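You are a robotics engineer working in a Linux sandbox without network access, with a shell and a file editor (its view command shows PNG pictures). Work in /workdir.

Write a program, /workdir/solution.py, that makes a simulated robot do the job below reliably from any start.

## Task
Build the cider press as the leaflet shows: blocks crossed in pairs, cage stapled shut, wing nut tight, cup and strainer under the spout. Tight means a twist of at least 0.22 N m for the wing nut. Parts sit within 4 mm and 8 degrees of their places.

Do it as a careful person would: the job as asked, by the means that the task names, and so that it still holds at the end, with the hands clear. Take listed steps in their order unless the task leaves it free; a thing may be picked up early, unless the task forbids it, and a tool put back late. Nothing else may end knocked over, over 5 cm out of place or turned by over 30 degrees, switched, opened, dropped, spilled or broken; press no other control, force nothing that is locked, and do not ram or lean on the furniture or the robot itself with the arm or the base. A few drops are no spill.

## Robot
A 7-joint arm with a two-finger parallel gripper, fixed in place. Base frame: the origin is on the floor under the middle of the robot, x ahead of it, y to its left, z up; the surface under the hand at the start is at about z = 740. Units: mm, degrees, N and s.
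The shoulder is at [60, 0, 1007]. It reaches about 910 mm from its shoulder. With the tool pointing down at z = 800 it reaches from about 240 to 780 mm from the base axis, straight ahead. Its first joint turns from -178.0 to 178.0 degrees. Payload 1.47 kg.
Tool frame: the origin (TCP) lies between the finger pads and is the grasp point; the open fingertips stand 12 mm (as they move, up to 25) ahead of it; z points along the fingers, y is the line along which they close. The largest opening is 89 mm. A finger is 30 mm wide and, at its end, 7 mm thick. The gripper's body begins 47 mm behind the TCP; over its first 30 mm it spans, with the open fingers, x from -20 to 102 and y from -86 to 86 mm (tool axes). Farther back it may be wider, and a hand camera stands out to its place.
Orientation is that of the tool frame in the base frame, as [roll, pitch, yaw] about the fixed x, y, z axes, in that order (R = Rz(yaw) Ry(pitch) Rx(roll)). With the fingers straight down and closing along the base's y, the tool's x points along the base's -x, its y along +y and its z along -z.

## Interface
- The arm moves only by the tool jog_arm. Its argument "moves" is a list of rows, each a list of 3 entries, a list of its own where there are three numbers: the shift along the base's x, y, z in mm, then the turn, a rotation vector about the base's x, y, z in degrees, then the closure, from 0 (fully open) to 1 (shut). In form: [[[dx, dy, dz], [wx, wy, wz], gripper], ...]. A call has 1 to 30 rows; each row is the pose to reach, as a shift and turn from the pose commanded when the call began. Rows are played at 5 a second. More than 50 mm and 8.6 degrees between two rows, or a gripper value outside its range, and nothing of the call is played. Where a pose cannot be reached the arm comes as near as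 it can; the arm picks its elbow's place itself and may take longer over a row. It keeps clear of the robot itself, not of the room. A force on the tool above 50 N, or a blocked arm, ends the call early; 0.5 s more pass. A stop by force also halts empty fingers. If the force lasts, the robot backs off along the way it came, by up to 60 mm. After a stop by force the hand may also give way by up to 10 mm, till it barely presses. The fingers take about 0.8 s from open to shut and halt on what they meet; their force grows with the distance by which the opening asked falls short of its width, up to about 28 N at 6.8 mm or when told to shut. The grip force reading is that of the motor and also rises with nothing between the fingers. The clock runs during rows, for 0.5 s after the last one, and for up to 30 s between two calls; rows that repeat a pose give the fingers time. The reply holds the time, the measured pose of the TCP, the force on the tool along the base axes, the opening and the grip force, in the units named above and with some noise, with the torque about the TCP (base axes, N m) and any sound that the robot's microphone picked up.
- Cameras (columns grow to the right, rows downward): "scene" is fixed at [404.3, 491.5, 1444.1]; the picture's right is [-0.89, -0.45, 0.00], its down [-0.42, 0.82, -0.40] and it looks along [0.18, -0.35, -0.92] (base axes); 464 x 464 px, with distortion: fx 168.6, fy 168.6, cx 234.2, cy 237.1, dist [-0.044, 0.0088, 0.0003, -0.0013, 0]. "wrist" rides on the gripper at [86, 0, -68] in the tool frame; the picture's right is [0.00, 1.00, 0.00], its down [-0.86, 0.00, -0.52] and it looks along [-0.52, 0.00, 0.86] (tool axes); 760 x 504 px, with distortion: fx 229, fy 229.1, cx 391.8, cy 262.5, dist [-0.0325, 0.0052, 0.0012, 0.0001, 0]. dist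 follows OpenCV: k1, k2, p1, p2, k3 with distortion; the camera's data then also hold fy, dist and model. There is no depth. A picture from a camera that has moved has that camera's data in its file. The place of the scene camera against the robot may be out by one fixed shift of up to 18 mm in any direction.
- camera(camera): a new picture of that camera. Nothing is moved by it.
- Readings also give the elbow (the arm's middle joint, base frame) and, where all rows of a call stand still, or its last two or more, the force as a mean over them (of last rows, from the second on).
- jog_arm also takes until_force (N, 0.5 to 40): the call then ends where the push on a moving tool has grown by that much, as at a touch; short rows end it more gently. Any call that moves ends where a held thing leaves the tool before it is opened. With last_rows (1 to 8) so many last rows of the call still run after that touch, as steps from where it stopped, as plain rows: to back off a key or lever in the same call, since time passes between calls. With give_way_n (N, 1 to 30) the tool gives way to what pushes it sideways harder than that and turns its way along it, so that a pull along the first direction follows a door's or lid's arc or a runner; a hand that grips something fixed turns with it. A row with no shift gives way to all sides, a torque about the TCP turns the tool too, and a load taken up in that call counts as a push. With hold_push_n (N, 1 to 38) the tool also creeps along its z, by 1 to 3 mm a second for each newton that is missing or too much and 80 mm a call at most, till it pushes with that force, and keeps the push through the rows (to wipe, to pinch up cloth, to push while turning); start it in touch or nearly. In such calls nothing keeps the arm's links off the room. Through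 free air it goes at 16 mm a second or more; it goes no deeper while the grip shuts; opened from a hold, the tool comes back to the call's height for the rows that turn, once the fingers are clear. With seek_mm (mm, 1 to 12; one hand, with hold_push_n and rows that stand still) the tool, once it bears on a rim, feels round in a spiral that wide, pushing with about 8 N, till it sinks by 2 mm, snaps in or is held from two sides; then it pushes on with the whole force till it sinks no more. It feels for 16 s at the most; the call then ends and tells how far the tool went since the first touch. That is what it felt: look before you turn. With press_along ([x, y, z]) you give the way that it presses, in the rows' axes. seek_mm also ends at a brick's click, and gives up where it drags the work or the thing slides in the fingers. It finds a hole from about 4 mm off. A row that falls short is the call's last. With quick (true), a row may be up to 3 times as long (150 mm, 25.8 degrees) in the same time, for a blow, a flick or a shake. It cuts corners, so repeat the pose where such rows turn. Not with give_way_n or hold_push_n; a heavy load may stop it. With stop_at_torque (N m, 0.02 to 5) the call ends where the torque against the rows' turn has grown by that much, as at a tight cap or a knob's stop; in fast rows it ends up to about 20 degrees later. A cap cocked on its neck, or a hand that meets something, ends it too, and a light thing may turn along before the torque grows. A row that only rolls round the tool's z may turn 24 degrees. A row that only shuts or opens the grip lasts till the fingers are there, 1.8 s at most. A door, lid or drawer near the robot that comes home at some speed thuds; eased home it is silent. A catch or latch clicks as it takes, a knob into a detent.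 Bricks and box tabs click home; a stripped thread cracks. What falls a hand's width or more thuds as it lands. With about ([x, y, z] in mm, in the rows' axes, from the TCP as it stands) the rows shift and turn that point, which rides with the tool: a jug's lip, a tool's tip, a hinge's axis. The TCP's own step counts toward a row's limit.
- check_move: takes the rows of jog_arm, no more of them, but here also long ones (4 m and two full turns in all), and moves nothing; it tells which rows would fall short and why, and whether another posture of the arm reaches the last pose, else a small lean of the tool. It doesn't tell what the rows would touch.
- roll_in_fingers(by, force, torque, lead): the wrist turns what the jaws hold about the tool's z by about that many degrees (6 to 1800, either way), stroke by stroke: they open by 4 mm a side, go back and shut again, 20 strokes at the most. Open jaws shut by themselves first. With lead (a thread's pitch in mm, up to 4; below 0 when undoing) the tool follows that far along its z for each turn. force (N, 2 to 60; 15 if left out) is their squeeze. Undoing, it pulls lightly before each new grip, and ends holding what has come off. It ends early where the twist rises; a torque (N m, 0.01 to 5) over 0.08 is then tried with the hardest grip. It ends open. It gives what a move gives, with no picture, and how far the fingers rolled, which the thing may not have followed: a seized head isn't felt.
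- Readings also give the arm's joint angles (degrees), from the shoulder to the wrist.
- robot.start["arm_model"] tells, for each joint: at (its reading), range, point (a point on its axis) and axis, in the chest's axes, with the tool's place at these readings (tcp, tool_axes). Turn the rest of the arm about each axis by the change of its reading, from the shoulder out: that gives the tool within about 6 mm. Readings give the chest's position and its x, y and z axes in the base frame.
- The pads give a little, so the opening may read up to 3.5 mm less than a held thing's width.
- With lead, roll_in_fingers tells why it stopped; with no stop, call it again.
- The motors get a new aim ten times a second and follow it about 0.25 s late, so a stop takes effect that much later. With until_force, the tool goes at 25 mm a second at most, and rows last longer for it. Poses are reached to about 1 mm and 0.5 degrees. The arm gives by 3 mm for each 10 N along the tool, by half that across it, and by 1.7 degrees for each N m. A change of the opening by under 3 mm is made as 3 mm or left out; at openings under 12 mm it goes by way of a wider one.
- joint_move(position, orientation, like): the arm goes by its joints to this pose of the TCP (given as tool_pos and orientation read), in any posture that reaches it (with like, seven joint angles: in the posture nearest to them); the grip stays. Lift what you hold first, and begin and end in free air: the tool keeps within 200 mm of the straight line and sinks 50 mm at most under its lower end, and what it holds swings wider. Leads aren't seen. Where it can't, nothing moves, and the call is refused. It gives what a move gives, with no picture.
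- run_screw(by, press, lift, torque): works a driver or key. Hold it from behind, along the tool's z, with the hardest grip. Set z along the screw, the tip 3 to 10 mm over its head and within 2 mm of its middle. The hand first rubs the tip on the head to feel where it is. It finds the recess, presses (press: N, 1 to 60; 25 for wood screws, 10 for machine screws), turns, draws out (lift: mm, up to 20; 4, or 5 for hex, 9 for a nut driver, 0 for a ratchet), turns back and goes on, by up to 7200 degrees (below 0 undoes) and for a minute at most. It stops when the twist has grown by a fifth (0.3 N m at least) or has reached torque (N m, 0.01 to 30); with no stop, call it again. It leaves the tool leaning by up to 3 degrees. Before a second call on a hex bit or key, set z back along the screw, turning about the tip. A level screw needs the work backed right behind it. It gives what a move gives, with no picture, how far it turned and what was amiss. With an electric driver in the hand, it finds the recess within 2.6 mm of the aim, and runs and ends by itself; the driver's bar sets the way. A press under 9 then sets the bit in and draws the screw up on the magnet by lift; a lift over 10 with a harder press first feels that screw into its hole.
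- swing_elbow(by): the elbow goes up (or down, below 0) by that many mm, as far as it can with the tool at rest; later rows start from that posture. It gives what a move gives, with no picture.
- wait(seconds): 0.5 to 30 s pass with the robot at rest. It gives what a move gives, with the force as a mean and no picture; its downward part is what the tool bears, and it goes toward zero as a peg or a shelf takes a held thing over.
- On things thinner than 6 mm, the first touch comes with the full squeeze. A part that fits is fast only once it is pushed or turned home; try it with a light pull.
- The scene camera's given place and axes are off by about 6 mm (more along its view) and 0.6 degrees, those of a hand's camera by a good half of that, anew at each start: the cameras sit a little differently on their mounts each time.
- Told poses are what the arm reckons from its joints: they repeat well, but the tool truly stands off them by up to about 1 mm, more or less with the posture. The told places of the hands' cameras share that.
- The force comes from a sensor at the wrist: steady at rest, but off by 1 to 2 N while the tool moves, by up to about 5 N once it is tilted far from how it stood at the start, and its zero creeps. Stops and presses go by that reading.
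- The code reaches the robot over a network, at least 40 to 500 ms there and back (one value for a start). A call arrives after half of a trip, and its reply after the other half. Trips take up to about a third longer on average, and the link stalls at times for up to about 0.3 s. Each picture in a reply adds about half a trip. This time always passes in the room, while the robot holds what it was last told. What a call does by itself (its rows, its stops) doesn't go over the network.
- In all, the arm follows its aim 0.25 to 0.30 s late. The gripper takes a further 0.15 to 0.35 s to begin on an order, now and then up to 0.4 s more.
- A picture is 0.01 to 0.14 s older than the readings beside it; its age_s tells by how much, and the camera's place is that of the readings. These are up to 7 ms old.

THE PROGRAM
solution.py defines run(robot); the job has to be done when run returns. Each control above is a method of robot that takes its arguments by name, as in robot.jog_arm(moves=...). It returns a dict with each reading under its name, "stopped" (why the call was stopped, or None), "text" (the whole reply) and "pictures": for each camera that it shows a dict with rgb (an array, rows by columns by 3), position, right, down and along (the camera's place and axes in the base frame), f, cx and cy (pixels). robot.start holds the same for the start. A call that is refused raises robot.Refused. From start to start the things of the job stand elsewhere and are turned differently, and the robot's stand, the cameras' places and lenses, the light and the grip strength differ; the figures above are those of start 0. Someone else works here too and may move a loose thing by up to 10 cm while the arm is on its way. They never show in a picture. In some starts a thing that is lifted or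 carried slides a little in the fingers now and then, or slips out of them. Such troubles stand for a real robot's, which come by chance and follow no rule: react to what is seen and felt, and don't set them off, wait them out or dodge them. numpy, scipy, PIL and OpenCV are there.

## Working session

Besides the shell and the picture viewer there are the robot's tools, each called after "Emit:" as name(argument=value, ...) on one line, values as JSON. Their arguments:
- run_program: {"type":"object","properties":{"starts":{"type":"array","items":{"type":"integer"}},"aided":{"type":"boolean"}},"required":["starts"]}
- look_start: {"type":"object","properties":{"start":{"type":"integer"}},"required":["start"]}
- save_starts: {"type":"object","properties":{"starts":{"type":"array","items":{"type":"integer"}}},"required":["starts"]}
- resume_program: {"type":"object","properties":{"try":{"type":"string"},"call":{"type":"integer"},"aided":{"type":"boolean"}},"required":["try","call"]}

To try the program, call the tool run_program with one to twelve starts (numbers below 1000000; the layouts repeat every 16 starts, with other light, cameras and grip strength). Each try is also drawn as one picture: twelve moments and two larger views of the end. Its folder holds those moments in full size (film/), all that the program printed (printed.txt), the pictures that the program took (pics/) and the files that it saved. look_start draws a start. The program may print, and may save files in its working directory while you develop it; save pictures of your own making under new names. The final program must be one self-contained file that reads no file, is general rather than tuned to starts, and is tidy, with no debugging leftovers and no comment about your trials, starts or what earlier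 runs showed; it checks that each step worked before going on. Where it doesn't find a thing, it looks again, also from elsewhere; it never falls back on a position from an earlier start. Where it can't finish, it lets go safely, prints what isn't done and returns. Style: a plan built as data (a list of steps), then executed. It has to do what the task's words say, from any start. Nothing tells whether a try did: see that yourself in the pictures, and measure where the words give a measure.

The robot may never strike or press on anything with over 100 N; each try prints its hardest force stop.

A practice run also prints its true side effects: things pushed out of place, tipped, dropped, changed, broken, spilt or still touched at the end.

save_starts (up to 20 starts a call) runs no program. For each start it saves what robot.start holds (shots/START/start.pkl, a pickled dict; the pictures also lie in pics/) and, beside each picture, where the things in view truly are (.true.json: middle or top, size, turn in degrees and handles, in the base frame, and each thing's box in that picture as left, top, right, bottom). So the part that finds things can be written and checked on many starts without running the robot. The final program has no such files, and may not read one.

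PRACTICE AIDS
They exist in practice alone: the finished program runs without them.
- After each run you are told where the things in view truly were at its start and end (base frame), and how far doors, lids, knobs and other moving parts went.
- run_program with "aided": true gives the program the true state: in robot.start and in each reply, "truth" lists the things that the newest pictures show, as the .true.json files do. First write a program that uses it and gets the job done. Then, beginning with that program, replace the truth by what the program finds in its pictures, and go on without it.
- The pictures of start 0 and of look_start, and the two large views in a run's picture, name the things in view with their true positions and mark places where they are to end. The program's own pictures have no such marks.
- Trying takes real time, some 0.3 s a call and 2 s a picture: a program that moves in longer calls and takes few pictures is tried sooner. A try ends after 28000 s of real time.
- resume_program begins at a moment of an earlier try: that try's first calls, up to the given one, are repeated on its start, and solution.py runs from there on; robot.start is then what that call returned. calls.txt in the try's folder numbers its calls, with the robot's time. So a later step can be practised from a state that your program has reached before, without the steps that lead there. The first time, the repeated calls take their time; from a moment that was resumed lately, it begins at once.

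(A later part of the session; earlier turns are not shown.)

```bash
cd /workdir && cat src/60_build.py
```

```text
# ------------------------------------------------------------- doing the job

SEEN = 0.4          # the least support at which a close view bears a thing out
TIGHT = 0.4         # N m
MOST_TRIES = 40     # transfers and setbacks in one step
NUDGES = ((0, 0), (0, 0), (-2, 0), (2, 0), (0, 1.6), (0, -1.6), (-4, 0), (4, 0))    # across and along the closing line
OUTLOOKS = (None, 0, 45, -45, 90, -90)      # headings at which to look for the press; first from where the arm is
SWEEPS = ((0, 0.8), (-15, 0.8), (15, 0.68), (-7, 0.8), (7, 0.68), (-22, 0.8), (22, 0.68))   # turn aside, least merit


def error_of(thing, goal):
    """How far, and by what angle, a thing is off its goal; a round thing may be turned any way."""
    by = thing.middle - apply(goal, thing.kind.shape.middle)
    spin = between(goal, thing.pose)[1]
    if thing.kind is NUT:       # it may meet the thread a little higher or lower
        by[2] /= 2
    return np.linalg.norm(by), np.linalg.norm(spin if thing.kind.period else spin[:2])


class Builder:
    def __init__(self, robot):
        self.arm, self.scene = Arm(robot), Scene()
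        self.planner = Planner(self.arm.joints, self.scene, robot.start["pictures"]["scene"]["position"])
        self.first_view = self.arm.view_of(robot.start["pictures"]["wrist"])
        self.trail = []                     # the tool's way back to a safe height, from the top down
        self.outlooks, self.sweeps = cycle(OUTLOOKS), cycle(SWEEPS)
        self.press = self.just_seen = None
        self.load, self.slid = None, False  # the thing in the hand, and whether it has slid there
        self.anchor = self.grip = None      # how it has been held since it last slid, and how the last look saw that

    # getting about

    def over(self, heading, radius, lean):
        """A pose at a safe height, by its heading and distance from the shoulder, with the camera outward."""
        return (shift(*self.arm.joints.shoulder[:2]) @ turn(z=heading) @ shift(radius, 0, SAFE_HEIGHT + 35)
                @ tool_down(0, lean))

    def heading_of(self, point):
        x, y = (point - self.arm.joints.shoulder)[:2]
        return np.degrees(np.arctan2(y, x)), np.hypot(x, y)

    def easy_pose(self, pose):
        return moved(self.over(self.heading_of(pose[:3, 3])[0], 400, 0), 70 * UP)

    def unwind(self):
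        """Brings the arm back to an easy posture in short swings, each at a safe height. Tells whether it got there."""
        now, easy = self.arm.angles, self.arm.joints.solve([self.easy_pose(self.arm.pose)])[0][0]
        postures = np.linspace(now, easy, int(np.abs(easy - now).max() / 12) + 2)[1:]
        poses = self.arm.joints.forward(postures)[0]
        poses[:, 2, 3] = np.maximum(poses[:, 2, 3], SAFE_HEIGHT + 60)
        return [self.arm.swing(pose, posture) for pose, posture in zip(poses, postures)][-1]

    def travel(self, pose, posture=None):
        """Swings at a safe height to a pose up there, if need be by way of poses in easier reach."""
        self.withdraw()
        if self.arm.turned_over:
            self.unwind()
        if self.arm.swing(pose, posture):
            return
        for end in (self.arm.pose, pose):
            self.arm.swing(self.easy_pose(end))
            if self.arm.swing(pose, posture):
                return
        heading, radius = self.heading_of(pose[:3, 3] - WRIST * pose[:3, 2])
        halt = moved(pose, apply(turn(z=heading), (400 - radius, 0, 20)))
        if not ((self.arm.swing(halt) or self.unwind() and self.arm.swing(halt)) and self.arm.line(pose)):
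            raise Setback("the arm finds no way there")

    def descend(self, poses):
        """Goes down by these poses; the last 70 mm slowly, and no farther than to a touch."""
        self.trail = (self.trail or [self.arm.aim]) + poses
        path = [pose for leg in zip([self.arm.aim, *poses], poses) for pose in steps_to(*leg, 5, 1)]
        fast, slow = path[:-14][::-7][::-1], path[-14:] + path[-1:]
        if not (self.arm.follow(fast) and self.arm.follow(slow, until_force=10)):
            raise Setback("the arm was held up on its way down")

    def withdraw(self):
        """Goes back up to a safe height."""
        if self.trail:
            top, *lower = self.trail
            above = [pose for pose in lower[::-1] if pose[2, 3] > self.arm.pose[2, 3] + 1]
            if not self.arm.line(*above, top, settle=0):
                self.arm.line(moved(self.arm.pose, 30 * UP), top, step=15, settle=0)
            self.trail = []

    # looking

    def look_from(self, poses):
        views = []
        for pose in poses:
            with suppress(Setback):
                self.travel(pose)
                views.append(self.arm.look())
        return views

    def round_press(self, angles):
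        """Poses from which the camera faces the tray, by the tool's heading and lean."""
        tray, heading = apply(self.press.pose, FLOOR * UP), self.heading_of(self.press.pose[:3, 3])[0]
        return [shift(*tray) @ tool_down(heading + yaw, lean) @ shift(10, 0, -250) for yaw, lean in angles]

    def calibrate(self, views):
        """Finds, with the help of the things that these views show, where the camera truly sits on the hand."""
        things = [thing for thing in self.scene.things if thing.kind not in (WALL, LEAFLET)]
        for thing in things:
            thing.pose = level(thing.pose)
        if calibrate(things, views, self.scene.screens) < 0.5:
            raise Setback("the pictures don't agree")
        self.arm.mount = views[0].mount
        self.scene.lay_out(self.press.pose)

    def find_press(self):
        """Looks for the press, each time from elsewhere, and gives views of it from all round."""
        heading = next(self.outlooks)
        views = [self.first_view] if heading is None else self.look_from([self.over(heading, 400, -12)])
        self.scene.things.clear()
        self.scene.search(views, shift(400, 0, TABLE), (400, 650), [PRESS])
        if not self.scene.things:
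            raise Setback("the press isn't to be seen from here")
        self.press = self.scene.things[0]
        self.press.pose[2, 3], self.press.built = TABLE, True
        views = self.look_from(self.round_press(((0, -22), (100, 20), (100, -22), (0, 15), (-100, -22), (-100, 20))))
        if len(views) < 3:
            raise Setback("the arm finds no way round the press")
        self.arm.centre_tool(views)
        self.calibrate(views)
        return views

    def survey(self):
        """Looks over the whole table for the things whose places aren't known, each time from elsewhere."""
        aside, least = next(self.sweeps)
        ahead = yaw_of(self.press.pose) + 90 + aside
        views = self.look_from([self.over(ahead + side, 500, -28) for side in (-60, -30, 0, 30, 60)]
                               + [self.over(ahead + side, 340, -8) for side in (55, 0, -55)])
        self.scene.search_table(views, least)
        return views

    def prepare(self, step):
        near, wide = self.find_press(), self.survey()
        self.calibrate(near + wide)
        self.scene.search_table(wide)
        for _ in range(2):
            if any(len(self.scene.of(kind)) < kind.count for kind in KINDS):
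                self.survey()
        for leaflet in self.scene.of(LEAFLET):
            leaflet.built = True
        return True

    def find_again(self, thing):
        """Makes sure where a thing and its neighbours are now; looks from elsewhere if it has gone."""
        views, self.just_seen = [], thing
        if thing.fallen:
            self.withdraw()
            self.arm.open(OPEN)
        for aside, nearer in ((0, 70), (18, 0), (-18, 140)):
            heading, radius = self.heading_of(thing.middle)
            lean = np.interp(radius, (200, 850), (-4, -26))
            for view in self.look_from([self.over(heading + aside, np.clip(radius - nearer, 340, 540), lean)]):
                views.append(view)
                self.scene.update(view, thing.middle)
                if thing.sure and self.scene.best_views(thing.kind, thing.pose, [view], thing):
                    return self.scene.check_heading(thing, view)
        self.scene.search(views, shift(*thing.middle[:2], TABLE), (300, 300), [thing.kind])
        if not thing.sure:
            self.survey()
        if not thing.sure:
            thing.fallen = True
            raise Setback(f"the {thing.kind.name} isn't to be found")

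    def lose(self, thing):
        """Notes that a thing has left the hand, and may lie in any way somewhere under it."""
        self.load = self.grip = None
        thing.pose, thing.way_out = shift(*self.arm.pose[:2, 3], TABLE), ()
        thing.sure, thing.fallen, thing.falls = False, True, thing.falls + 1

    def refit(self, thing, view, leeway):
        """Fits a thing, which may have been moved, to a close view. Tells whether the view bears it out."""
        pose, support = locate(thing.kind.shape, thing.pose, view, leeway, self.scene.bodies(thing), thing.kind.period)
        if support > SEEN:
            thing.pose = pose
            self.scene.check_heading(thing, view)
        return support > SEEN

    def refit_supports(self, place, view):
        """Brings up to date the things that fix a place."""
        for support in place.supports:
            leeway = (1, 1, 0.5, 0.05, 0.05, 0.2) if support is self.press else (3, 3, 0.7, 0.3, 0.3, 3)
            pose, share = fit(support.kind.shape, support.pose, [view], leeway, self.scene.bodies(support))
            support.pose = pose if share > 0.45 else support.pose

    def refit_load(self):
        """Looks how the load sits in the hand, and gives the view. A slide has to show from a little higher too."""
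        thing, anchor = self.load, self.anchor
        for second_look in (False, True):
            if second_look:
                self.arm.line(moved(self.arm.aim, 12 * UP), step=5, until_force=8)
            view = self.arm.look()
            thing.pose, slid = locate_held(thing.kind.shape, view.tool @ inverse(anchor.pose), anchor.point, view,
                                           self.scene.bodies(thing))
            self.grip = replace(anchor, pose=inverse(thing.pose) @ view.tool)
            if not slid:
                return view
        self.anchor, self.slid = self.grip, True
        return view

    def refit_released(self, thing, goal, view, may_catch):
        """Fits a thing that was let go: as it would settle at its goal or, if it may have caught, as it was held."""
        shape, period, others = thing.kind.shape, thing.kind.period, self.scene.bodies(thing)
        by, spin = between(goal @ shift(*shape.middle), thing.pose @ shift(*shape.middle))
        settled = spun(moved(goal, by * (1, 1, 0)), spin[2], apply(goal, shape.middle) + by)
        pinned = may_catch and thing.kind is STAPLE     # if it is down at all, its holes keep it at its goal
        pose, support = locate(shape, goal if pinned else settled, view, (3, 3, 0.5, 0.3, 0.3, 4), others, period, 0.25)
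        if apart(goal, pose)[0] > 2.5 if pinned else may_catch and support < 0.72:
            caught, merit = locate(shape, thing.pose, view, (3, 3, 3, 4, 4, 4), others, period, 0.25)
            higher = apply(caught, shape.middle)[2] > apply(goal, shape.middle)[2] + 1
            if higher and merit > support + (0 if pinned else 0.12):
                pose, support = caught, merit
        thing.pose = pose
        self.scene.check_heading(thing, view)
        return support > SEEN and (thing.kind is not STAPLE or view.shows_brass(apply(pose, STAPLE_HEAD)))

    # carrying

    def grasp(self, thing, grip, way):
        """Goes in along a way, takes hold of a thing and brings it back out."""
        self.arm.rebase()
        inward = empty_handed(way)
        self.arm.line(*inward, step=5, until_force=8)
        if apart(self.arm.pose, way[-1])[0] > 3:
            self.arm.line(inward[0], step=12, settle=0)
            raise Setback("the fingers met something")
        holding = self.arm.shut(grip.width)
        if thing.kind is BLOCK and thing.falls and abs(self.arm.gap + grip.width - sum(BLOCK_SIDES)) < 0.7:
            quarter = turn(x=90 if grip.width == BLOCK_SIDES[0] else -90)     # it lies on its other side
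            thing.pose, holding = thing.pose @ shift(z=10) @ quarter @ shift(z=-10), False
        if not holding:
            self.arm.open(grip.opening if not thing.way_out else grip.release)
            self.arm.line(*inward[-2::-1], step=12, settle=0)
            raise Setback(f"the grip on the {thing.kind.name} failed")
        self.load, self.slid, self.anchor, self.grip = thing, False, grip, grip
        self.arm.line(*way[-2::-1], step=12, settle=0)

    def take(self, thing, transfer):
        grip, visit, place, expected = transfer.grip, transfer.take, transfer.place, thing.pose
        self.travel(visit.climb[-1], visit.posture)
        self.arm.open(grip.opening)
        thing.failed += (grip,)
        self.descend([visit.climb[0], visit.way[0]])
        thing.sure = self.refit(thing, self.arm.look(), (4, 4, 6 if thing.kind is WASHER else 1, 0.5, 0.5, 4))
        distance, angle = error_of(thing, expected)
        if not thing.sure or distance > 7 or angle > 10:
            if thing.falls:
                thing.sure, thing.fallen = False, True
            elif thing.sure:        # it has been moved, through no fault of the grip
                thing.failed = thing.failed[:-1]
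            raise Setback(f"the {thing.kind.name} isn't where it was seen")
        thing.haunts = (thing.pose, thing.way_out), (place.pose(transfer.put.angle), place.way_out())
        correction = between(visit.way[-1], thing.pose @ inverse(expected) @ visit.way[-1])
        self.grasp(thing, grip, [moved(pose, *correction) for pose in visit.way])
        thing.failed = ()

    def skim(self, route):
        """Follows a low route with the load. Tells whether it came to the end."""
        try:
            for first in range(0, len(route), 15):
                if not self.arm.follow(route[first:first + 15]) or self.arm.turned_over:
                    return False
                self.arm.raise_elbow()
            return True
        finally:
            self.trail = self.planner.way_up(self.arm.pose, self.arm.angles, self.load, self.grip)[::-1]

    def carry(self, transfer):
        """Brings the load to the start of its way into a place: low over the table if that can be, else high."""
        visit = transfer.put
        route = self.planner.route(self.arm.aim, self.arm.angles, visit, self.load, self.grip)
        low = (bool(route) and self.skim(route)
               and self.planner.allows(visit.way, self.arm.angles, self.grip.width, self.scene.bodies(self.load)))
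        if not low:
            self.travel(visit.climb[-1], visit.posture)
        self.trail = visit.climb[::-1]
        self.refit_load()
        near = self.way_in(transfer)[0]
        self.descend([near] if low else [moved(visit.climb[0], *between(visit.way[0], near)), near])

    def way_in(self, transfer):
        """The way to a transfer's place for the thing as it now sits in the hand."""
        thing, grip, place = self.load, self.grip, transfer.place
        way = place.way(transfer.put.angle, grip)
        if self.slid and ((thing.kind is STAPLE and place.supports) or not self.planner.allows(
                way, transfer.put.posture, grip.release, self.scene.bodies(thing))):
            raise Setback(f"the {thing.kind.name} has slid too far in the fingers")
        return way

    def lower(self, transfer):
        """Lowers the load into its place. Where it meets something on the way, lifts it and looks again."""
        slack = transfer.place.slack
        for count, (across, along) in enumerate(NUDGES):
            if self.slid and count >= 4:
                break
            view = self.refit_load()
            self.refit_supports(transfer.place, view)
            closing = view.tool[:3, 1]
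            way = [moved(pose, along * closing + across * np.cross(closing, UP)) for pose in self.way_in(transfer)]
            self.arm.rebase()
            self.arm.line(way[0], step=5)
            self.arm.line(*way[1:], step=5, until_force=8)
            short = between(way[-1], self.arm.pose)[0]
            if np.linalg.norm(short[:2]) < slack / 2 and short[2] < slack:
                return way
            self.arm.line(*(pose for pose in way[::-1] if pose[2, 3] > self.arm.pose[2, 3] - 1), step=10, settle=2)
        raise Setback(f"the {self.load.kind.name} doesn't go into its place")

    def let_go(self, transfer, way):
        """Opens the jaws, backs out and looks where the thing has come to rest, unless it was let fall on the table."""
        thing, grip, place = self.load, self.grip, transfer.place
        thing.pose, thing.way_out = moved(self.arm.pose @ inverse(grip.pose), -place.drop * UP), place.way_out()
        self.just_seen, self.load, self.grip = thing, None, None
        self.arm.open(grip.release)
        self.arm.line(*empty_handed(way[:-1] + [self.arm.aim])[-2::-1], step=15, settle=2)
        if place.drop and not place.supports:
            thing.haunts = ((thing.pose, ()),)
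            return self.lose(thing)
        view = self.arm.look()
        if not self.refit_released(thing, place.pose(transfer.put.angle), view, bool(place.supports)):
            self.lose(thing)
            raise Setback(f"the {thing.kind.name} isn't where it was put")
        self.refit_supports(place, view)

    def put(self, transfer, exact=False):
        """Puts the load in a transfer's place; if that has to be exact, sets it right while it is a little off."""
        thing, place = self.load, transfer.place
        self.carry(transfer)
        for most_distance, most_angle in ((2.2, 5), (2.8, 6), (3.4, 7)):
            self.let_go(transfer, self.lower(transfer))
            distance, angle = error_of(thing, place.pose(transfer.put.angle))
            if not exact or (distance < most_distance and angle < most_angle):
                return self.withdraw()
            if distance > 12 or angle > 15:
                break
            self.grasp(thing, transfer.grip, way_to(thing.pose @ transfer.grip.pose, place.offsets()))
        raise Setback(f"the {thing.kind.name} is off its place")

    def put_aside(self):
        """Frees the hand of a load that couldn't be put in its place."""
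        transfer = self.planner.set_down(self.load, self.grip)
        if not transfer:
            raise Setback(f"there is no room to set the {self.load.kind.name} down")
        self.put(transfer)

    def shove(self, thing, visit, push):
        """Pushes a thing a little way over the table with the shut fingers."""
        self.travel(visit.climb[-1], visit.posture)
        self.arm.open(0)
        self.descend([visit.climb[0], *visit.way])
        self.arm.line(moved(visit.way[-1], push), step=5, until_force=8)
        self.lose(thing)
        self.withdraw()

    def make_room(self, thing):
        """Pushes a thing that can't be gripped where it lies toward more room, or moves a part that hems it in."""
        shove = self.planner.shove(thing)
        if shove:
            return self.shove(thing, *shove)
        parts = [other for other in self.scene.things
                 if other is not thing and other.kind.grips and other.sure and not other.built]
        gaps = {other: clearance(apply(other.pose, other.kind.shape.skin), [thing.body], 90) for other in parts}
        for other in sorted(parts, key=gaps.get):
            transfer = gaps[other] < 90 and self.planner.transfer(other, self.planner.free_places(other))
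            if transfer:
                self.take(other, transfer)
                return self.put(transfer)
        thing.sure, thing.fallen = False, True      # perhaps it doesn't lie as it seemed to

    def retire(self):
        """Leaves the hand empty and clear of the work. A load that is left is lowered till it touches, and let go."""
        if self.load:
            top = self.arm.pose
            with suppress(Slip):
                self.arm.line(moved(top, (TABLE - top[2, 3]) * UP), step=5, until_force=6)
            self.arm.open(self.grip.release)
            self.arm.line(top)
        self.withdraw()

    # the steps

    def place_of(self, step):
        halves = [half for half in self.scene.of(CAGE) if half.built]

        def facing_its_mate():
            aside = (inverse(self.press.pose) @ halves[0].pose)[1, 3]
            return self.press.pose @ shift(y=np.clip(aside, -1.5, 1.5)) @ step.pose

        def between_lugs():
            nominal = self.press.pose @ step.pose
            lugs = np.vstack([apply(half.pose, LUGS) for half in halves])
            a, b = lugs[np.argsort(np.linalg.norm(lugs - nominal[:3, 3], axis=1))[:2]]
            x, y, _ = (b - a) @ nominal[:3, :3]
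            askew = np.degrees(np.arctan(y / x))
            return shift(*(a + b) / 2) @ turn(z=yaw_of(nominal) + askew - np.clip(askew, -LUG_PLAY, LUG_PLAY))

        def on_the_cup():
            return shift(*self.scene.of(CUP)[0].pose[:3, 3] + CUP_SEAT * UP) @ turn(z=yaw_of(self.press.pose))

        if step.kind is CAGE and halves:
            return Place([self.press, *halves], facing_its_mate, step.period, step.approach)
        if step.kind is STAPLE:
            return Place(halves, between_lugs, step.period, step.approach, slack=12, lying=LYING)
        if step.kind is STRAINER:
            return Place(self.scene.of(CUP), on_the_cup, step.period, step.approach)
        return Place([self.press], lambda: self.press.pose @ step.pose, step.period, step.approach,
                     most_lean=15 if step.kind is NUT else 90)

    def places_for(self, thing, goal):
        """Where a thing may go next: upright if it has toppled, a lying staple into its rest, or else to its goal."""
        if thing.stance.then:
            return self.planner.free_places(thing)
        if thing.kind is STAPLE and thing.pose[2, 2] > 0.7:
            rest = self.choose(REST)
            slots = [Place([rest], lambda x=x: level(rest.pose) @ shift(x, 0, REST_TOP) @ turn(z=90), 180,
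                           ((0, 0, LEG - 2),), drop=14, lying=LYING, most_lean=58) for x in (24, -24)]
            return [slot for slot in slots if self.planner.leads_on(thing, slot, goal)] or [goal]
        return [goal]

    def choose(self, kind):
        """The loose thing of a kind to go for: one that is near its place or has fallen, else the handiest."""
        if all(thing.built for thing in self.scene.of(kind)):
            self.survey()
        loose = [thing for thing in self.scene.of(kind) if not thing.built]
        if not loose:
            raise Setback(f"no {kind.name} is to be found")
        return min(loose, key=lambda thing: (not thing.way_out, thing.setbacks // 3, not thing.falls,
                                             abs(self.heading_of(thing.middle)[1] - 480)))

    def install(self, step):
        """Makes one transfer toward a part's place. Tells whether the part is now there."""
        for thing in self.scene.things:
            if thing.fallen:
                self.find_again(thing)
        thing, goal = self.choose(step.kind), self.place_of(step)
        try:
            if step.kind is STAPLE and thing.pose[2, 2] > 0.7:
                self.find_again(self.choose(REST))
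            if thing is not self.just_seen or not thing.sure:
                self.find_again(thing)
            self.just_seen = None
            transfer = len(thing.failed) < 4 and self.planner.transfer(thing, self.places_for(thing, goal))
            if not transfer:
                thing.failed = ()
                self.make_room(thing)
                raise Setback(f"there is no safe grip on the {thing.kind.name}")
            self.take(thing, transfer)
            self.put(transfer, exact=transfer.place is goal)
        except Setback:
            thing.setbacks += 1
            raise
        thing.built = transfer.place is goal
        return thing.built

    def hub_grip(self, nut, heading):
        """The upright tool's pose on the nut's hub, across its wings, from which a clockwise stroke can start."""
        yaw = heading - 45 + (yaw_of(nut.pose) - heading + 45) % 180
        return shift(*self.press.pose[:2, 3], nut.pose[2, 3]) @ turn(z=yaw) @ NUT.grips[0].pose

    def tighten(self, step):
        """Turns the nut down by half turns, and then by small steps until the twist is enough."""
        nut, heading = self.scene.of(NUT)[0], self.heading_of(self.press.pose[:3, 3])[0]
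        seat, idle = apply(self.press.pose, step.pose[:3, 3])[2], []
        start = self.hub_grip(nut, heading)
        self.travel(moved(start, (SAFE_HEIGHT + 25 - start[2, 3]) * UP))
        self.arm.open(76)
        self.descend([moved(start, 30 * UP)])
        for _ in range(20):
            if not self.refit(nut, self.arm.look(), (1, 1, 3, 2, 2, 4)):
                raise Setback("the wing nut isn't seen on the spindle")
            start, left = self.hub_grip(nut, heading), nut.pose[2, 3] - seat
            self.arm.rebase()
            self.arm.roll(wrap(yaw_of(start) - heading) - wrap(yaw_of(self.arm.aim) - heading), 22)
            self.arm.line(start, step=5, until_force=10)
            idle.append(self.arm.twist)
            if not self.arm.shut(NUT.grips[0].width):
                self.arm.open(76)
                raise Setback("the grip on the wing nut failed")
            self.arm.least_gap = -np.inf
            stroke = wrap(yaw_of(start) - heading) + 95
            free = self.arm.roll(-stroke, 22 if left > 3 else 10, -PITCH * stroke / 360, stop_at_torque=0.15)
            tight = not free and left < 6 and self.wring(np.mean(idle))     # a stop higher up is not its seat
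            nut.pose = level(self.arm.pose @ inverse(NUT.grips[0].pose))
            self.arm.open(76)
            if tight:
                self.withdraw()
                return True
        raise Setback("the wing nut doesn't come tight")

    def wring(self, idle):
        """Turns on by small steps, through the hub's slip in the jaws. Tells whether the twist came to be enough."""
        for _ in range(18):
            self.arm.roll(-3.5, 2)
            if self.arm.twist - idle > TIGHT:
                return True
        return False

    def do(self, step):
        """Carries a step out, and mends what goes wrong on the way. Tells whether it is done."""
        for _ in range(MOST_TRIES):
            try:
                if self.load:
                    self.put_aside()
                elif getattr(self, step.action)(step):
                    return True
            except (Setback, self.arm.robot.Refused) as setback:
                print(f"{step.name}: {setback}")
                if isinstance(setback, Slip):
                    self.lose(self.load)
        return False


def run(robot):
    builder = Builder(robot)
    left = list(dropwhile(builder.do, PLAN))
    builder.retire()
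    print("not done: " + ", ".join(step.name for step in left) if left else "the cider press is built")
```

```bash
cd /workdir && cat src/50_plan.py src/55_steps.py
```

```text
# ------------------------------------------------------------ planning moves

SAFE_HEIGHT = TABLE + SPINDLE_TOP + 65      # what swings across the table keeps above this
SHOVE = 75.0                                # how far a thing is pushed at a time
CARRY_HEIGHT = TABLE + 42                   # a load is carried no higher than this, where nothing stands in its way


@dataclass(eq=False)
class Place:
    """Where a thing is to go.

    supports: the things that fix the place; find: gives its pose from theirs.
    period: the turn about the vertical that leaves the thing as good as before.
    approach: offsets, in the place's axes, by which the thing comes in.
    drop: how far above the place it is let go; slack: how far short of that a touch may stop it.
    """
    supports: list
    find: object
    period: float
    approach: tuple = ((0, 0, STANDOFF),)
    drop: float = 0.0
    slack: float = 6.0
    lying: np.ndarray = field(default_factory=shift)
    most_lean: float = 90.0

    @classmethod
    def on_table(cls, spot, period, lying, drop):
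        return cls([], lambda: spot, period, drop=drop, slack=np.inf, lying=inverse(lying))

    def pose(self, angle):
        return self.find() @ turn(z=angle) @ inverse(self.lying)

    def offsets(self):
        return tuple(self.find()[:3, :3] @ offset for offset in self.approach)

    def way_out(self):
        return tuple(offset + self.drop * UP for offset in self.offsets()) if self.supports else ()

    def way(self, angle, grip):
        """The tool's poses by which it brings a thing here, last the one in which it lets go."""
        contact = moved(self.pose(angle) @ grip.pose, self.drop * UP)
        return along_fingers(contact) if grip.axial and not self.supports else way_to(contact, self.offsets())


@dataclass(eq=False)
class Visit:
    """The tool's way down to a thing or a place, its climb from there to a safe height, and the posture up there."""
    way: list
    angle: float = 0.0
    cost: float = np.inf
    climb: list = None
    posture: np.ndarray = None


@dataclass(eq=False)
class Transfer:
    grip: Grip
    take: Visit
    put: Visit
    place: Place

    @property
    def cost(self):
        return self.grip.cost + self.take.cost + self.put.cost


def angles_of(period):
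    return np.arange(0.0, 360.0, period or 30.0)


def way_to(contact, offsets):
    return [moved(contact, offset) for offset in offsets] + [contact]


def along_fingers(contact):
    return way_to(contact, [-1.5 * STANDOFF * contact[:3, 2]])


def empty_handed(way):
    """A way without its shifts along the closing line, so that open jaws keep clear of what lies between them."""
    contact, closing = way[-1], way[-1][:3, 1]
    offsets = [pose[:3, 3] - contact[:3, 3] for pose in way[:-1]]
    return way_to(contact, [offset - closing * (offset @ closing) for offset in offsets])


def ways_to_grip(pose, grip, way_out):
    """The tool comes by the way out of a tight place; else straight down or, if it leans far, along its fingers."""
    contact = spun(pose @ grip.pose, grip.skew, apply(pose, grip.point))
    if grip.axial:
        return [along_fingers(contact)]
    if way_out or contact[2, 2] < -0.85:
        return [way_to(contact, way_out or [STANDOFF * UP])]
    return [way_to(contact, [STANDOFF * UP]), along_fingers(contact)]


def penalty(room, least, ample):
    return np.inf if room < least else 4 * (max(ample - room, 0) / (ample - least)) ** 2


def first_few(grips, least, cost, limit, count=5):
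    """The first few grips, by their least cost, whose whole cost is under a limit."""
    grips = [grip for grip in sorted(grips, key=least) if least(grip) < limit]
    return list(islice((grip for grip in grips if grip.cost + cost(grip) < min(limit, least(grip) + 6)), count))


class Relief:
    """The heights that points have to keep to pass over things, with the wider a berth the less sure their places."""
    CELL, COUNT = 8.0, 400

    def __init__(self, things):
        self.heights = np.full((self.COUNT, self.COUNT), CARRY_HEIGHT, np.float32)
        for thing in things:
            points, tops = apply(thing.pose, thing.kind.shape.skin), np.zeros_like(self.heights)
            np.maximum.at(tops, self.cells(points), points[:, 2] + 20)
            berth = 3 if thing.built else 5 if thing.sure else 13
            disc = cv2.getStructuringElement(cv2.MORPH_ELLIPSE, (2 * berth + 1,) * 2)
            self.heights = np.maximum(self.heights, cv2.dilate(tops, disc))

    def cells(self, points):
        return tuple(np.clip((points[:, :2] / self.CELL + self.COUNT / 2).astype(int), 0, self.COUNT - 1).T)

    def lift(self, points):
        """How far these points have to be raised together."""
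        return (self.heights[self.cells(points)] - points[:, 2]).max()


class Planner:
    """Chooses grips and ways that the arm can follow without touching anything."""

    def __init__(self, joints, scene, fixed_camera):
        self.joints, self.scene, self.fixed_camera = joints, scene, np.array(fixed_camera, float)
        self.pedestal = Shape().drum(80, -300, 90), shift(*joints.shoulder)

    # ways

    def hand_cost(self, pose, gap, bodies):
        pads, rest = (apply(pose, points) for points in hand_skin(gap))
        if pads[:, 2].min() < TABLE + 1:
            return np.inf
        return max(penalty(min(clearance(rest, bodies, 12), rest[:, 2].min() - TABLE), 3, 12),
                   penalty(clearance(pads, bodies, 4), 1, 4))

    def arm_cost(self, postures, bodies, swaying=False):
        links = self.joints.links(postures, swaying).reshape(-1, 3)
        return (self.joints.strain(postures).max() + penalty(clearance(links, bodies, 90), 55, 90)
                + penalty(np.linalg.norm(links - self.fixed_camera, axis=1).min(), 115, 170))

    def allows(self, poses, near, gap, bodies, swaying=False):
        """Whether the arm, in postures near these, can take its hand through these poses."""
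        postures, reached = self.joints.solve(poses, np.broadcast_to(near, (len(poses), 7)))
        return (reached.all() and self.arm_cost(postures, bodies, swaying) < np.inf
                and all(self.hand_cost(pose, gap, bodies) < np.inf for pose in poses))

    def climbs(self, near, hang):
        """Ways from a pose up to a safe height: straight up for a part of it, then drawn in toward the shoulder."""
        wrist, rise = near[:3, 3] - WRIST * near[:3, 2] - self.joints.shoulder, SAFE_HEIGHT + hang - near[2, 3]
        out, reach, rise = unit(wrist * (1, 1, 0)), np.linalg.norm(wrist[:2]), max(rise, 0) * UP
        radii = sorted({np.clip(reach, *span) for span in ((240, 540), (310, 450), (310, 360))}, reverse=True)
        if reach > 600:     # hardly farther in than keeps the arm's stretch the same
            radii.append(np.sqrt(wrist @ wrist - (wrist + rise)[2] ** 2) - 20)
        for radius in radii:
            for share in (0.25, 0.0, 0.6) if radius != reach else (0.0,):
                yield [near, moved(near, share * rise), moved(near, rise + out * (radius - reach))]

    def complete(self, visit, posture, thing, grip, gap):
        """Gives a visit its start on high and its whole cost; the cost is infinite where it can't be made."""
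        bodies = self.scene.bodies(thing) + [self.pedestal]
        load = apply(inverse(grip.pose), thing.kind.shape.corners) if thing else np.zeros((1, 3))
        contact, near, low = visit.way[-1], visit.way[0], 0.0
        visit.cost = np.inf
        for pose in [near, *steps_to(near, visit.way[1], 20, 90), *visit.way[2:]][::-1]:
            low = max(low, self.hand_cost(pose, gap, bodies))
            if low == np.inf:
                return visit
        for climb in self.climbs(near, max(25.0, contact[2, 3] - apply(contact, load)[:, 2].min())):
            poses = [pose for leg in zip(climb, climb[1:]) for pose in steps_to(*leg, 45, 90)]
            postures, reached = self.joints.solve([contact, near, *poses], [posture] * (len(poses) + 2))
            total, high = low + self.arm_cost(postures, bodies) if reached.all() else np.inf, 0.0
            for pose in poses[:-1]:
                if total + high < visit.cost:
                    high = max(high, self.hand_cost(pose, gap, bodies) - low,
                               penalty(clearance(apply(pose, load), bodies, 15), 3, 15))
            if total + high < visit.cost:
                visit.cost, visit.climb, visit.posture = total + high, climb[1:], postures[-1]
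            if visit.cost < low + self.joints.strain(posture[None])[0] + 1:
                break
        return visit

    def way_up(self, pose, posture, thing, grip):
        """The climb to a safe height from a pose in the open."""
        visit = self.complete(Visit([pose, pose]), posture, thing, grip, grip.width)
        return visit.climb or [moved(pose, max(SAFE_HEIGHT + 70 - pose[2, 3], 0) * UP)]

    def track(self, ends, bulge):
        """Poses a stride apart between two postures, by the joints but bent outward, and their rough postures."""
        postures = np.linspace(*ends, 300)
        if ends[:, 5].prod() < 0:       # the wrist has to come straight in the arm's own plane, or it would turn over
            postures[:, 4] *= np.clip(2 * (postures[:, 5:6] / ends[:, 5]).max(1) - 1, 0, 1)
        poses = self.joints.forward(postures)[0]
        outward = unit(poses[:, :2, 3] - self.joints.shoulder[:2])
        poses[:, :2, 3] += bulge * outward * np.sin(np.linspace(0, np.pi, len(poses)))[:, None]
        lengths = np.linalg.norm(np.diff(poses[:, :2, 3], axis=0), axis=1)
        angles = Rotation.from_matrix(poses[1:, :3, :3] @ poses[:-1, :3, :3].transpose(0, 2, 1)).magnitude()
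        strides = np.cumsum(np.maximum(lengths / 22, np.degrees(angles) / 5.5)).astype(int)
        chosen = [0, *np.nonzero(np.diff(strides))[0] + 1, -1]
        return poses[chosen], postures[chosen]

    def lift_track(self, poses, postures, needs, bodies):
        """Raises a track in place, by gentle slopes, to the heights that it needs and till the arm's links pass too."""
        slopes = 30 * np.maximum(np.abs(np.arange(len(poses)) - np.arange(len(poses))[:, None]) - 1, 0)
        for _ in range(8):
            poses[:, 2, 3] = (needs - slopes).max(1)
            postures[:], reached = self.joints.solve(poses, postures)
            close = np.array([clearance(links, bodies, 70) < 70 for links in self.joints.links(postures, True)])
            if not (close.any() and reached.all()):
                break
            needs[close] = poses[close, 2, 3] + 25

    def route(self, start, posture, visit, thing, grip):
        """The poses, if there are any, that carry a load low over the table to straight above a visit's way."""
        end, best, least = visit.way[0], [], np.inf
        ends = self.joints.solve([start, end], [posture, visit.posture])[0]
        bodies, load = self.scene.bodies(thing) + [self.pedestal], apply(inverse(grip.pose), thing.kind.shape.skin)
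        relief = Relief(other for other in self.scene.things if other is not thing and other.kind is not WALL)
        points = np.vstack([load, *hand_skin(grip.width)])

        def risk(heights):
            middles = poses[:, :3, 3] + poses[:, :3, :3] @ load.mean(0)
            return np.sum(heights - TABLE + 300 * ~self.scene.on_table(middles, 40))

        for bulge in (0, -60, 60, -130, 130, 220):
            poses, postures = self.track(ends, bulge)
            needs = poses[:, 2, 3] + [relief.lift(apply(pose, points)) for pose in poses]
            needs[[0, -1]] = np.maximum(needs[[0, -1]], (start[2, 3], end[2, 3]))
            if risk(needs) < least:
                self.lift_track(poses, postures, needs, bodies)
                rise, fall = steps_to(start, poses[0], 20, 90), steps_to(poses[-1], end, 20, 90)[:-1]
                whole = [*rise, *poses[1:], *fall, *visit.way]
                near = np.pad(postures, ((len(rise) - 1, len(fall) + len(visit.way)), (0, 0)), "edge")
                if (risk(poses[:, 2, 3]) < least and self.allows(whole, near, grip.width, bodies, swaying=True)
                        and all(clearance(apply(pose, load), bodies, 2) >= 2 for pose in rise + fall)):
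                    best, least = [*rise, *poses[1:]], risk(poses[:, 2, 3])
        return best

    # grips

    def offers(self, grips, angles, ways_of):
        """For each grip the visits whose last pose the arm reaches, with their postures, the easiest first."""
        ways = [(grip, angle, way) for grip in grips for angle in angles for way in ways_of(grip, angle)]
        offers = {grip: [] for grip in grips}
        if ways:
            postures, reached = self.joints.solve([way[-1] for _, _, way in ways])
            strains = self.joints.strain(postures)
            for index in np.argsort(strains, kind="stable"):
                grip, angle, way = ways[index]
                if reached[index]:
                    offers[grip].append((Visit(way, angle, strains[index]), postures[index]))
        return offers

    def best_visit(self, offers, thing, grip, gap):
        best = Visit([])
        for visit, posture in offers:
            if visit.cost + 0.3 < best.cost:
                best = min(best, self.complete(visit, posture, thing, grip, gap), key=lambda visit: visit.cost)
        return best

    def takes(self, thing, pose, grips, way_out=()):
        """A function that gives a grip's best visit to a thing, and the least that each grip's may cost."""
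        stance = thing.kind.stance_at(pose)
        offers = self.offers(grips, angles_of(stance.period), lambda grip, angle: ways_to_grip(
            pose @ inverse(stance.pose) @ turn(z=angle) @ stance.pose, grip, way_out))
        return (lru_cache(None)(lambda grip: self.best_visit(offers[grip], thing, grip, grip.opening)),
                {grip: found[0][0].cost if found else np.inf for grip, found in offers.items()})

    def puts(self, thing, place, grips):
        """The same for visits to a place."""
        offers = self.offers(grips, angles_of(place.period), lambda grip, angle: [place.way(angle, grip)])
        for found in offers.values():
            if found and -found[0][0].way[-1][2, 2] < np.cos(np.radians(place.most_lean)):
                found.clear()
        return (lru_cache(None)(lambda grip: self.best_visit(offers[grip], thing, grip, grip.release)),
                {grip: found[0][0].cost if found else np.inf for grip, found in offers.items()})

    @staticmethod
    def cheapest(takes, puts, place, limit=np.inf):
        """The cheapest transfer by one grip, or None if there is none under the limit."""
        (take, take_least), (put, put_least), best = takes, puts, None
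        least = {grip: grip.cost + take_least[grip] + put_least[grip] for grip in take_least if grip in put_least}
        for grip in sorted(least, key=least.get):
            if least[grip] >= limit:
                break
            if grip.cost + take_least[grip] + put(grip).cost < limit:
                transfer = Transfer(grip, take(grip), put(grip), place)
                if transfer.cost < limit:
                    best, limit = transfer, transfer.cost
        return best

    def free_spots(self, thing):
        """The roomiest spots within easy reach, amid the things on the table."""
        bodies, shape = self.scene.bodies(thing), thing.kind.shape
        spots = np.vstack([arc(radius, count=73) for radius in (380, 450, 520, 590)]) + self.joints.shoulder[:2]
        spots = at_height(spots, TABLE)
        spots = spots[self.scene.on_table(spots, 110)]
        room = np.array([clearance(spot + np.outer((5, 50, 100), UP), bodies, 160) for spot in spots])
        merit = room - np.linalg.norm(spots - thing.pose[:3, 3], axis=1) / 10
        chosen = []
        for index in np.argsort(-merit):
            if room[index] > np.linalg.norm(shape.half[:2]) + 15 and all(
                    np.linalg.norm(spots[index] - spot) > 90 for spot in chosen):
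                chosen.append(spots[index])
        return [shift(*spot) for spot in chosen[:4]]

    def free_places(self, thing):
        """Places on the table for a thing as it stands or, if it has toppled, in its next stance."""
        stance = thing.stance
        return [Place.on_table(spot, 0, (stance.then or stance).pose, stance.drop) for spot in self.free_spots(thing)]

    def leads_on(self, thing, place, goal):
        """Whether a thing that is left in a place can be brought from there to its goal."""
        grips = thing.kind.grips
        return bool(self.cheapest(self.takes(thing, place.pose(0), grips, place.way_out()),
                                  self.puts(thing, goal, grips), goal))

    def transfer(self, thing, places):
        """The next transfer that brings a thing toward one of these places: straight there, or to a better spot."""
        stance = thing.stance
        grips = [grip for grip in stance.grips if grip not in thing.failed]
        straight = [grip for grip in stance.grips if not grip.skew]
        takes = self.takes(thing, thing.pose, grips, thing.way_out)
        puts = {place: self.puts(thing, place, straight) for place in places}

        def onward(takes, limit):
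            found = (self.cheapest(takes, puts[place], place, limit) for place in places)
            return min(filter(None, found), key=lambda transfer: transfer.cost, default=None)

        best = onward(takes, np.inf)
        limit = best.cost - 7 if best else np.inf
        first_grips = first_few(grips, lambda grip: grip.cost + takes[1][grip], lambda grip: takes[0](grip).cost, limit)
        from_above = [grip for grip in straight if (stance.pose @ grip.pose)[2, 2] < -0.5]
        last_grips = [grip for put, least in puts.values() for grip in
                      first_few(from_above, lambda grip: grip.cost + least[grip], lambda grip: put(grip).cost, limit)]
        for spot in self.free_spots(thing) if first_grips and last_grips else []:
            for angle in np.arange(0, stance.period or 1, 30):
                place = Place.on_table(spot @ turn(z=angle), stance.period, stance.pose, stance.drop)
                second = onward(self.takes(thing, place.pose(0), list(dict.fromkeys(last_grips))), limit)
                first = second and self.cheapest(takes, self.puts(thing, place, first_grips), place,
                                                 limit - second.cost)
                if first:
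                    best, limit = first, first.cost + second.cost
        return best

    def set_down(self, thing, grip):
        """A transfer of the load to a free spot: level if that can be, else as it hangs from an upright tool."""
        hanging = thing.kind.shape.laid(tool_down(0) @ inverse(grip.pose))
        fall = max(1.0, tip_of(grip.width) + 3 - (hanging @ grip.pose)[2, 3])
        for (lying, drop), spot in product(((thing.kind.stances[0].pose, 0), (hanging, fall)), self.free_spots(thing)):
            place = Place.on_table(spot, 0, lying, drop)
            visit = self.puts(thing, place, [grip])[0](grip)
            if visit.cost < np.inf:
                return Transfer(grip, visit, visit, place)
        return None

    # shoves

    def free_pushes(self, thing):
        """The shifts by which a thing can slide over the table, those that lead to most room in easy reach first."""
        bodies, outside = self.scene.bodies(thing) + [self.pedestal], apply(thing.pose, thing.kind.shape.skin) + UP
        if thing.way_out or outside[:, 2].min() > TABLE + BOARD + 5:
            return []
        least = min(clearance(outside, bodies), 3) - 2

        def merit(push):
            reaches = np.linalg.norm((thing.middle + np.outer((1, 2, 3), push) - self.joints.shoulder)[:, :2], axis=1)
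            room = sum(clearance(outside + times * push, bodies, 90) for times in (1, 2, 3))
            return room - sum(abs(reaches - 480)) / 4

        return [push for push in sorted(at_height(arc(SHOVE)[1:], 0), key=merit, reverse=True)
                if self.scene.on_table(thing.middle + push, 60)
                and all(clearance(outside + share * push, bodies) > least for share in np.linspace(0, 1, 7))]

    def shove(self, thing):
        """A visit of the shut fingers to the side of a thing, and the shift by which they then push it; or None."""
        bodies, hand = self.scene.bodies(thing) + [self.pedestal], np.vstack(hand_skin(0))
        bottom, top = np.percentile(apply(thing.pose, thing.kind.shape.corners)[:, 2], (0, 100))
        heights = [bottom + np.clip((top - bottom) / 2, 3, 5)] + [TABLE + BOARD + 5] * int(top > TABLE + 2 * BOARD)
        for height, aside, push in product(heights, (0, 16, -16), self.free_pushes(thing)):
            floor = shift(*thing.middle[:2], height) @ turn(z=np.degrees(np.arctan2(push[1], push[0]))) @ shift(y=aside)
            grips = pinches(floor, 10, 0, (0, 90, 180, 270), (0, 20, -20, 40, -40))
            grips = [grip for grip in grips if grip.pose[:3, 2] @ unit(push) > -0.4]    # an overhang would wedge it
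            for grip, posture, reached in zip(grips, *self.joints.solve([grip.pose for grip in grips])):
                starts = (moved(grip.pose, -back * unit(push)) for back in range(0, 400, 4))
                start = next(pose for pose in starts if clearance(apply(pose, hand), [thing.body], 7) >= 7)
                if reached and self.allows(steps_to(start, moved(start, push), 15, 90), posture, 0, bodies):
                    visit = self.complete(Visit(way_to(start, [STANDOFF * UP])), posture, None, grip, 0)
                    if visit.cost < 8:
                        return visit, push
        return None


# ------------------------------------------------------------------ the plan

@dataclass(eq=False)
class Step:
    """One part and its place in the press's frame. Offsets of the approach are in the part's own axes."""
    name: str
    kind: Kind
    pose: np.ndarray
    period: float
    approach: tuple = ()
    action: str = "install"


def over_spindle(height):
    return ((0, 0, SPINDLE_TOP + 14 - height),)


PLAN = [
    Step("look round", PRESS, shift(), 360, action="prepare"),
    Step("drain disc", DISC, shift(z=FLOOR), 0, over_spindle(FLOOR)),
    *(Step(f"half-moon board {number}", MOON, turn(z=angle) @ shift(0.5, 0, FLOOR + 10), 360, ((4, 0, 35), (4, 0, 3)))
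      for number, angle in ((1, 180), (2, 0))),
    *(Step(f"block {2 * layer + number}", BLOCK, turn(z=90 * layer) @ shift(0, y, FLOOR + 36 + 20 * layer), 180,
           ((0, 0, 28),))
      for layer in range(3) for number, y in ((1, 28), (2, -28))),
    *(Step(f"cage half {number}", CAGE, turn(z=angle) @ shift(z=FLOOR), 360,
           ((75, 0, 35), (5, 0, 35), (5, 0, 3), (0, 0, 3)))
      for number, angle in ((1, 180), (2, 0))),
    *(Step(f"staple {number}", STAPLE, shift(0, y, FLOOR + LUG_TOP), 180, ((0, 0, LEG + 12),))
      for number, y in ((1, LUG_Y), (2, -LUG_Y))),
    Step("pressure plate", PLATE, shift(z=FLOOR + 96), 0, over_spindle(FLOOR + 96)),
    Step("washer", WASHER, shift(z=FLOOR + 114), 0, over_spindle(FLOOR + 114)),
    Step("wing nut", NUT, shift(z=NUT_START), 0, over_spindle(NUT_START)),
    Step("wing nut tight", NUT, shift(z=NUT_SEAT), 0, action="tighten"),
    Step("cup", CUP, shift(CUP_X, 0, BOARD), 360, ((32, 0, 40), (32, 0, 12), (2, 0, 12), (2, 0, 2))),
    Step("strainer", STRAINER, shift(CUP_X, 0, BOARD + CUP_SEAT), 0, ((32, 0, 30), (32, 0, 12), (0, 0, 12))),
]
```

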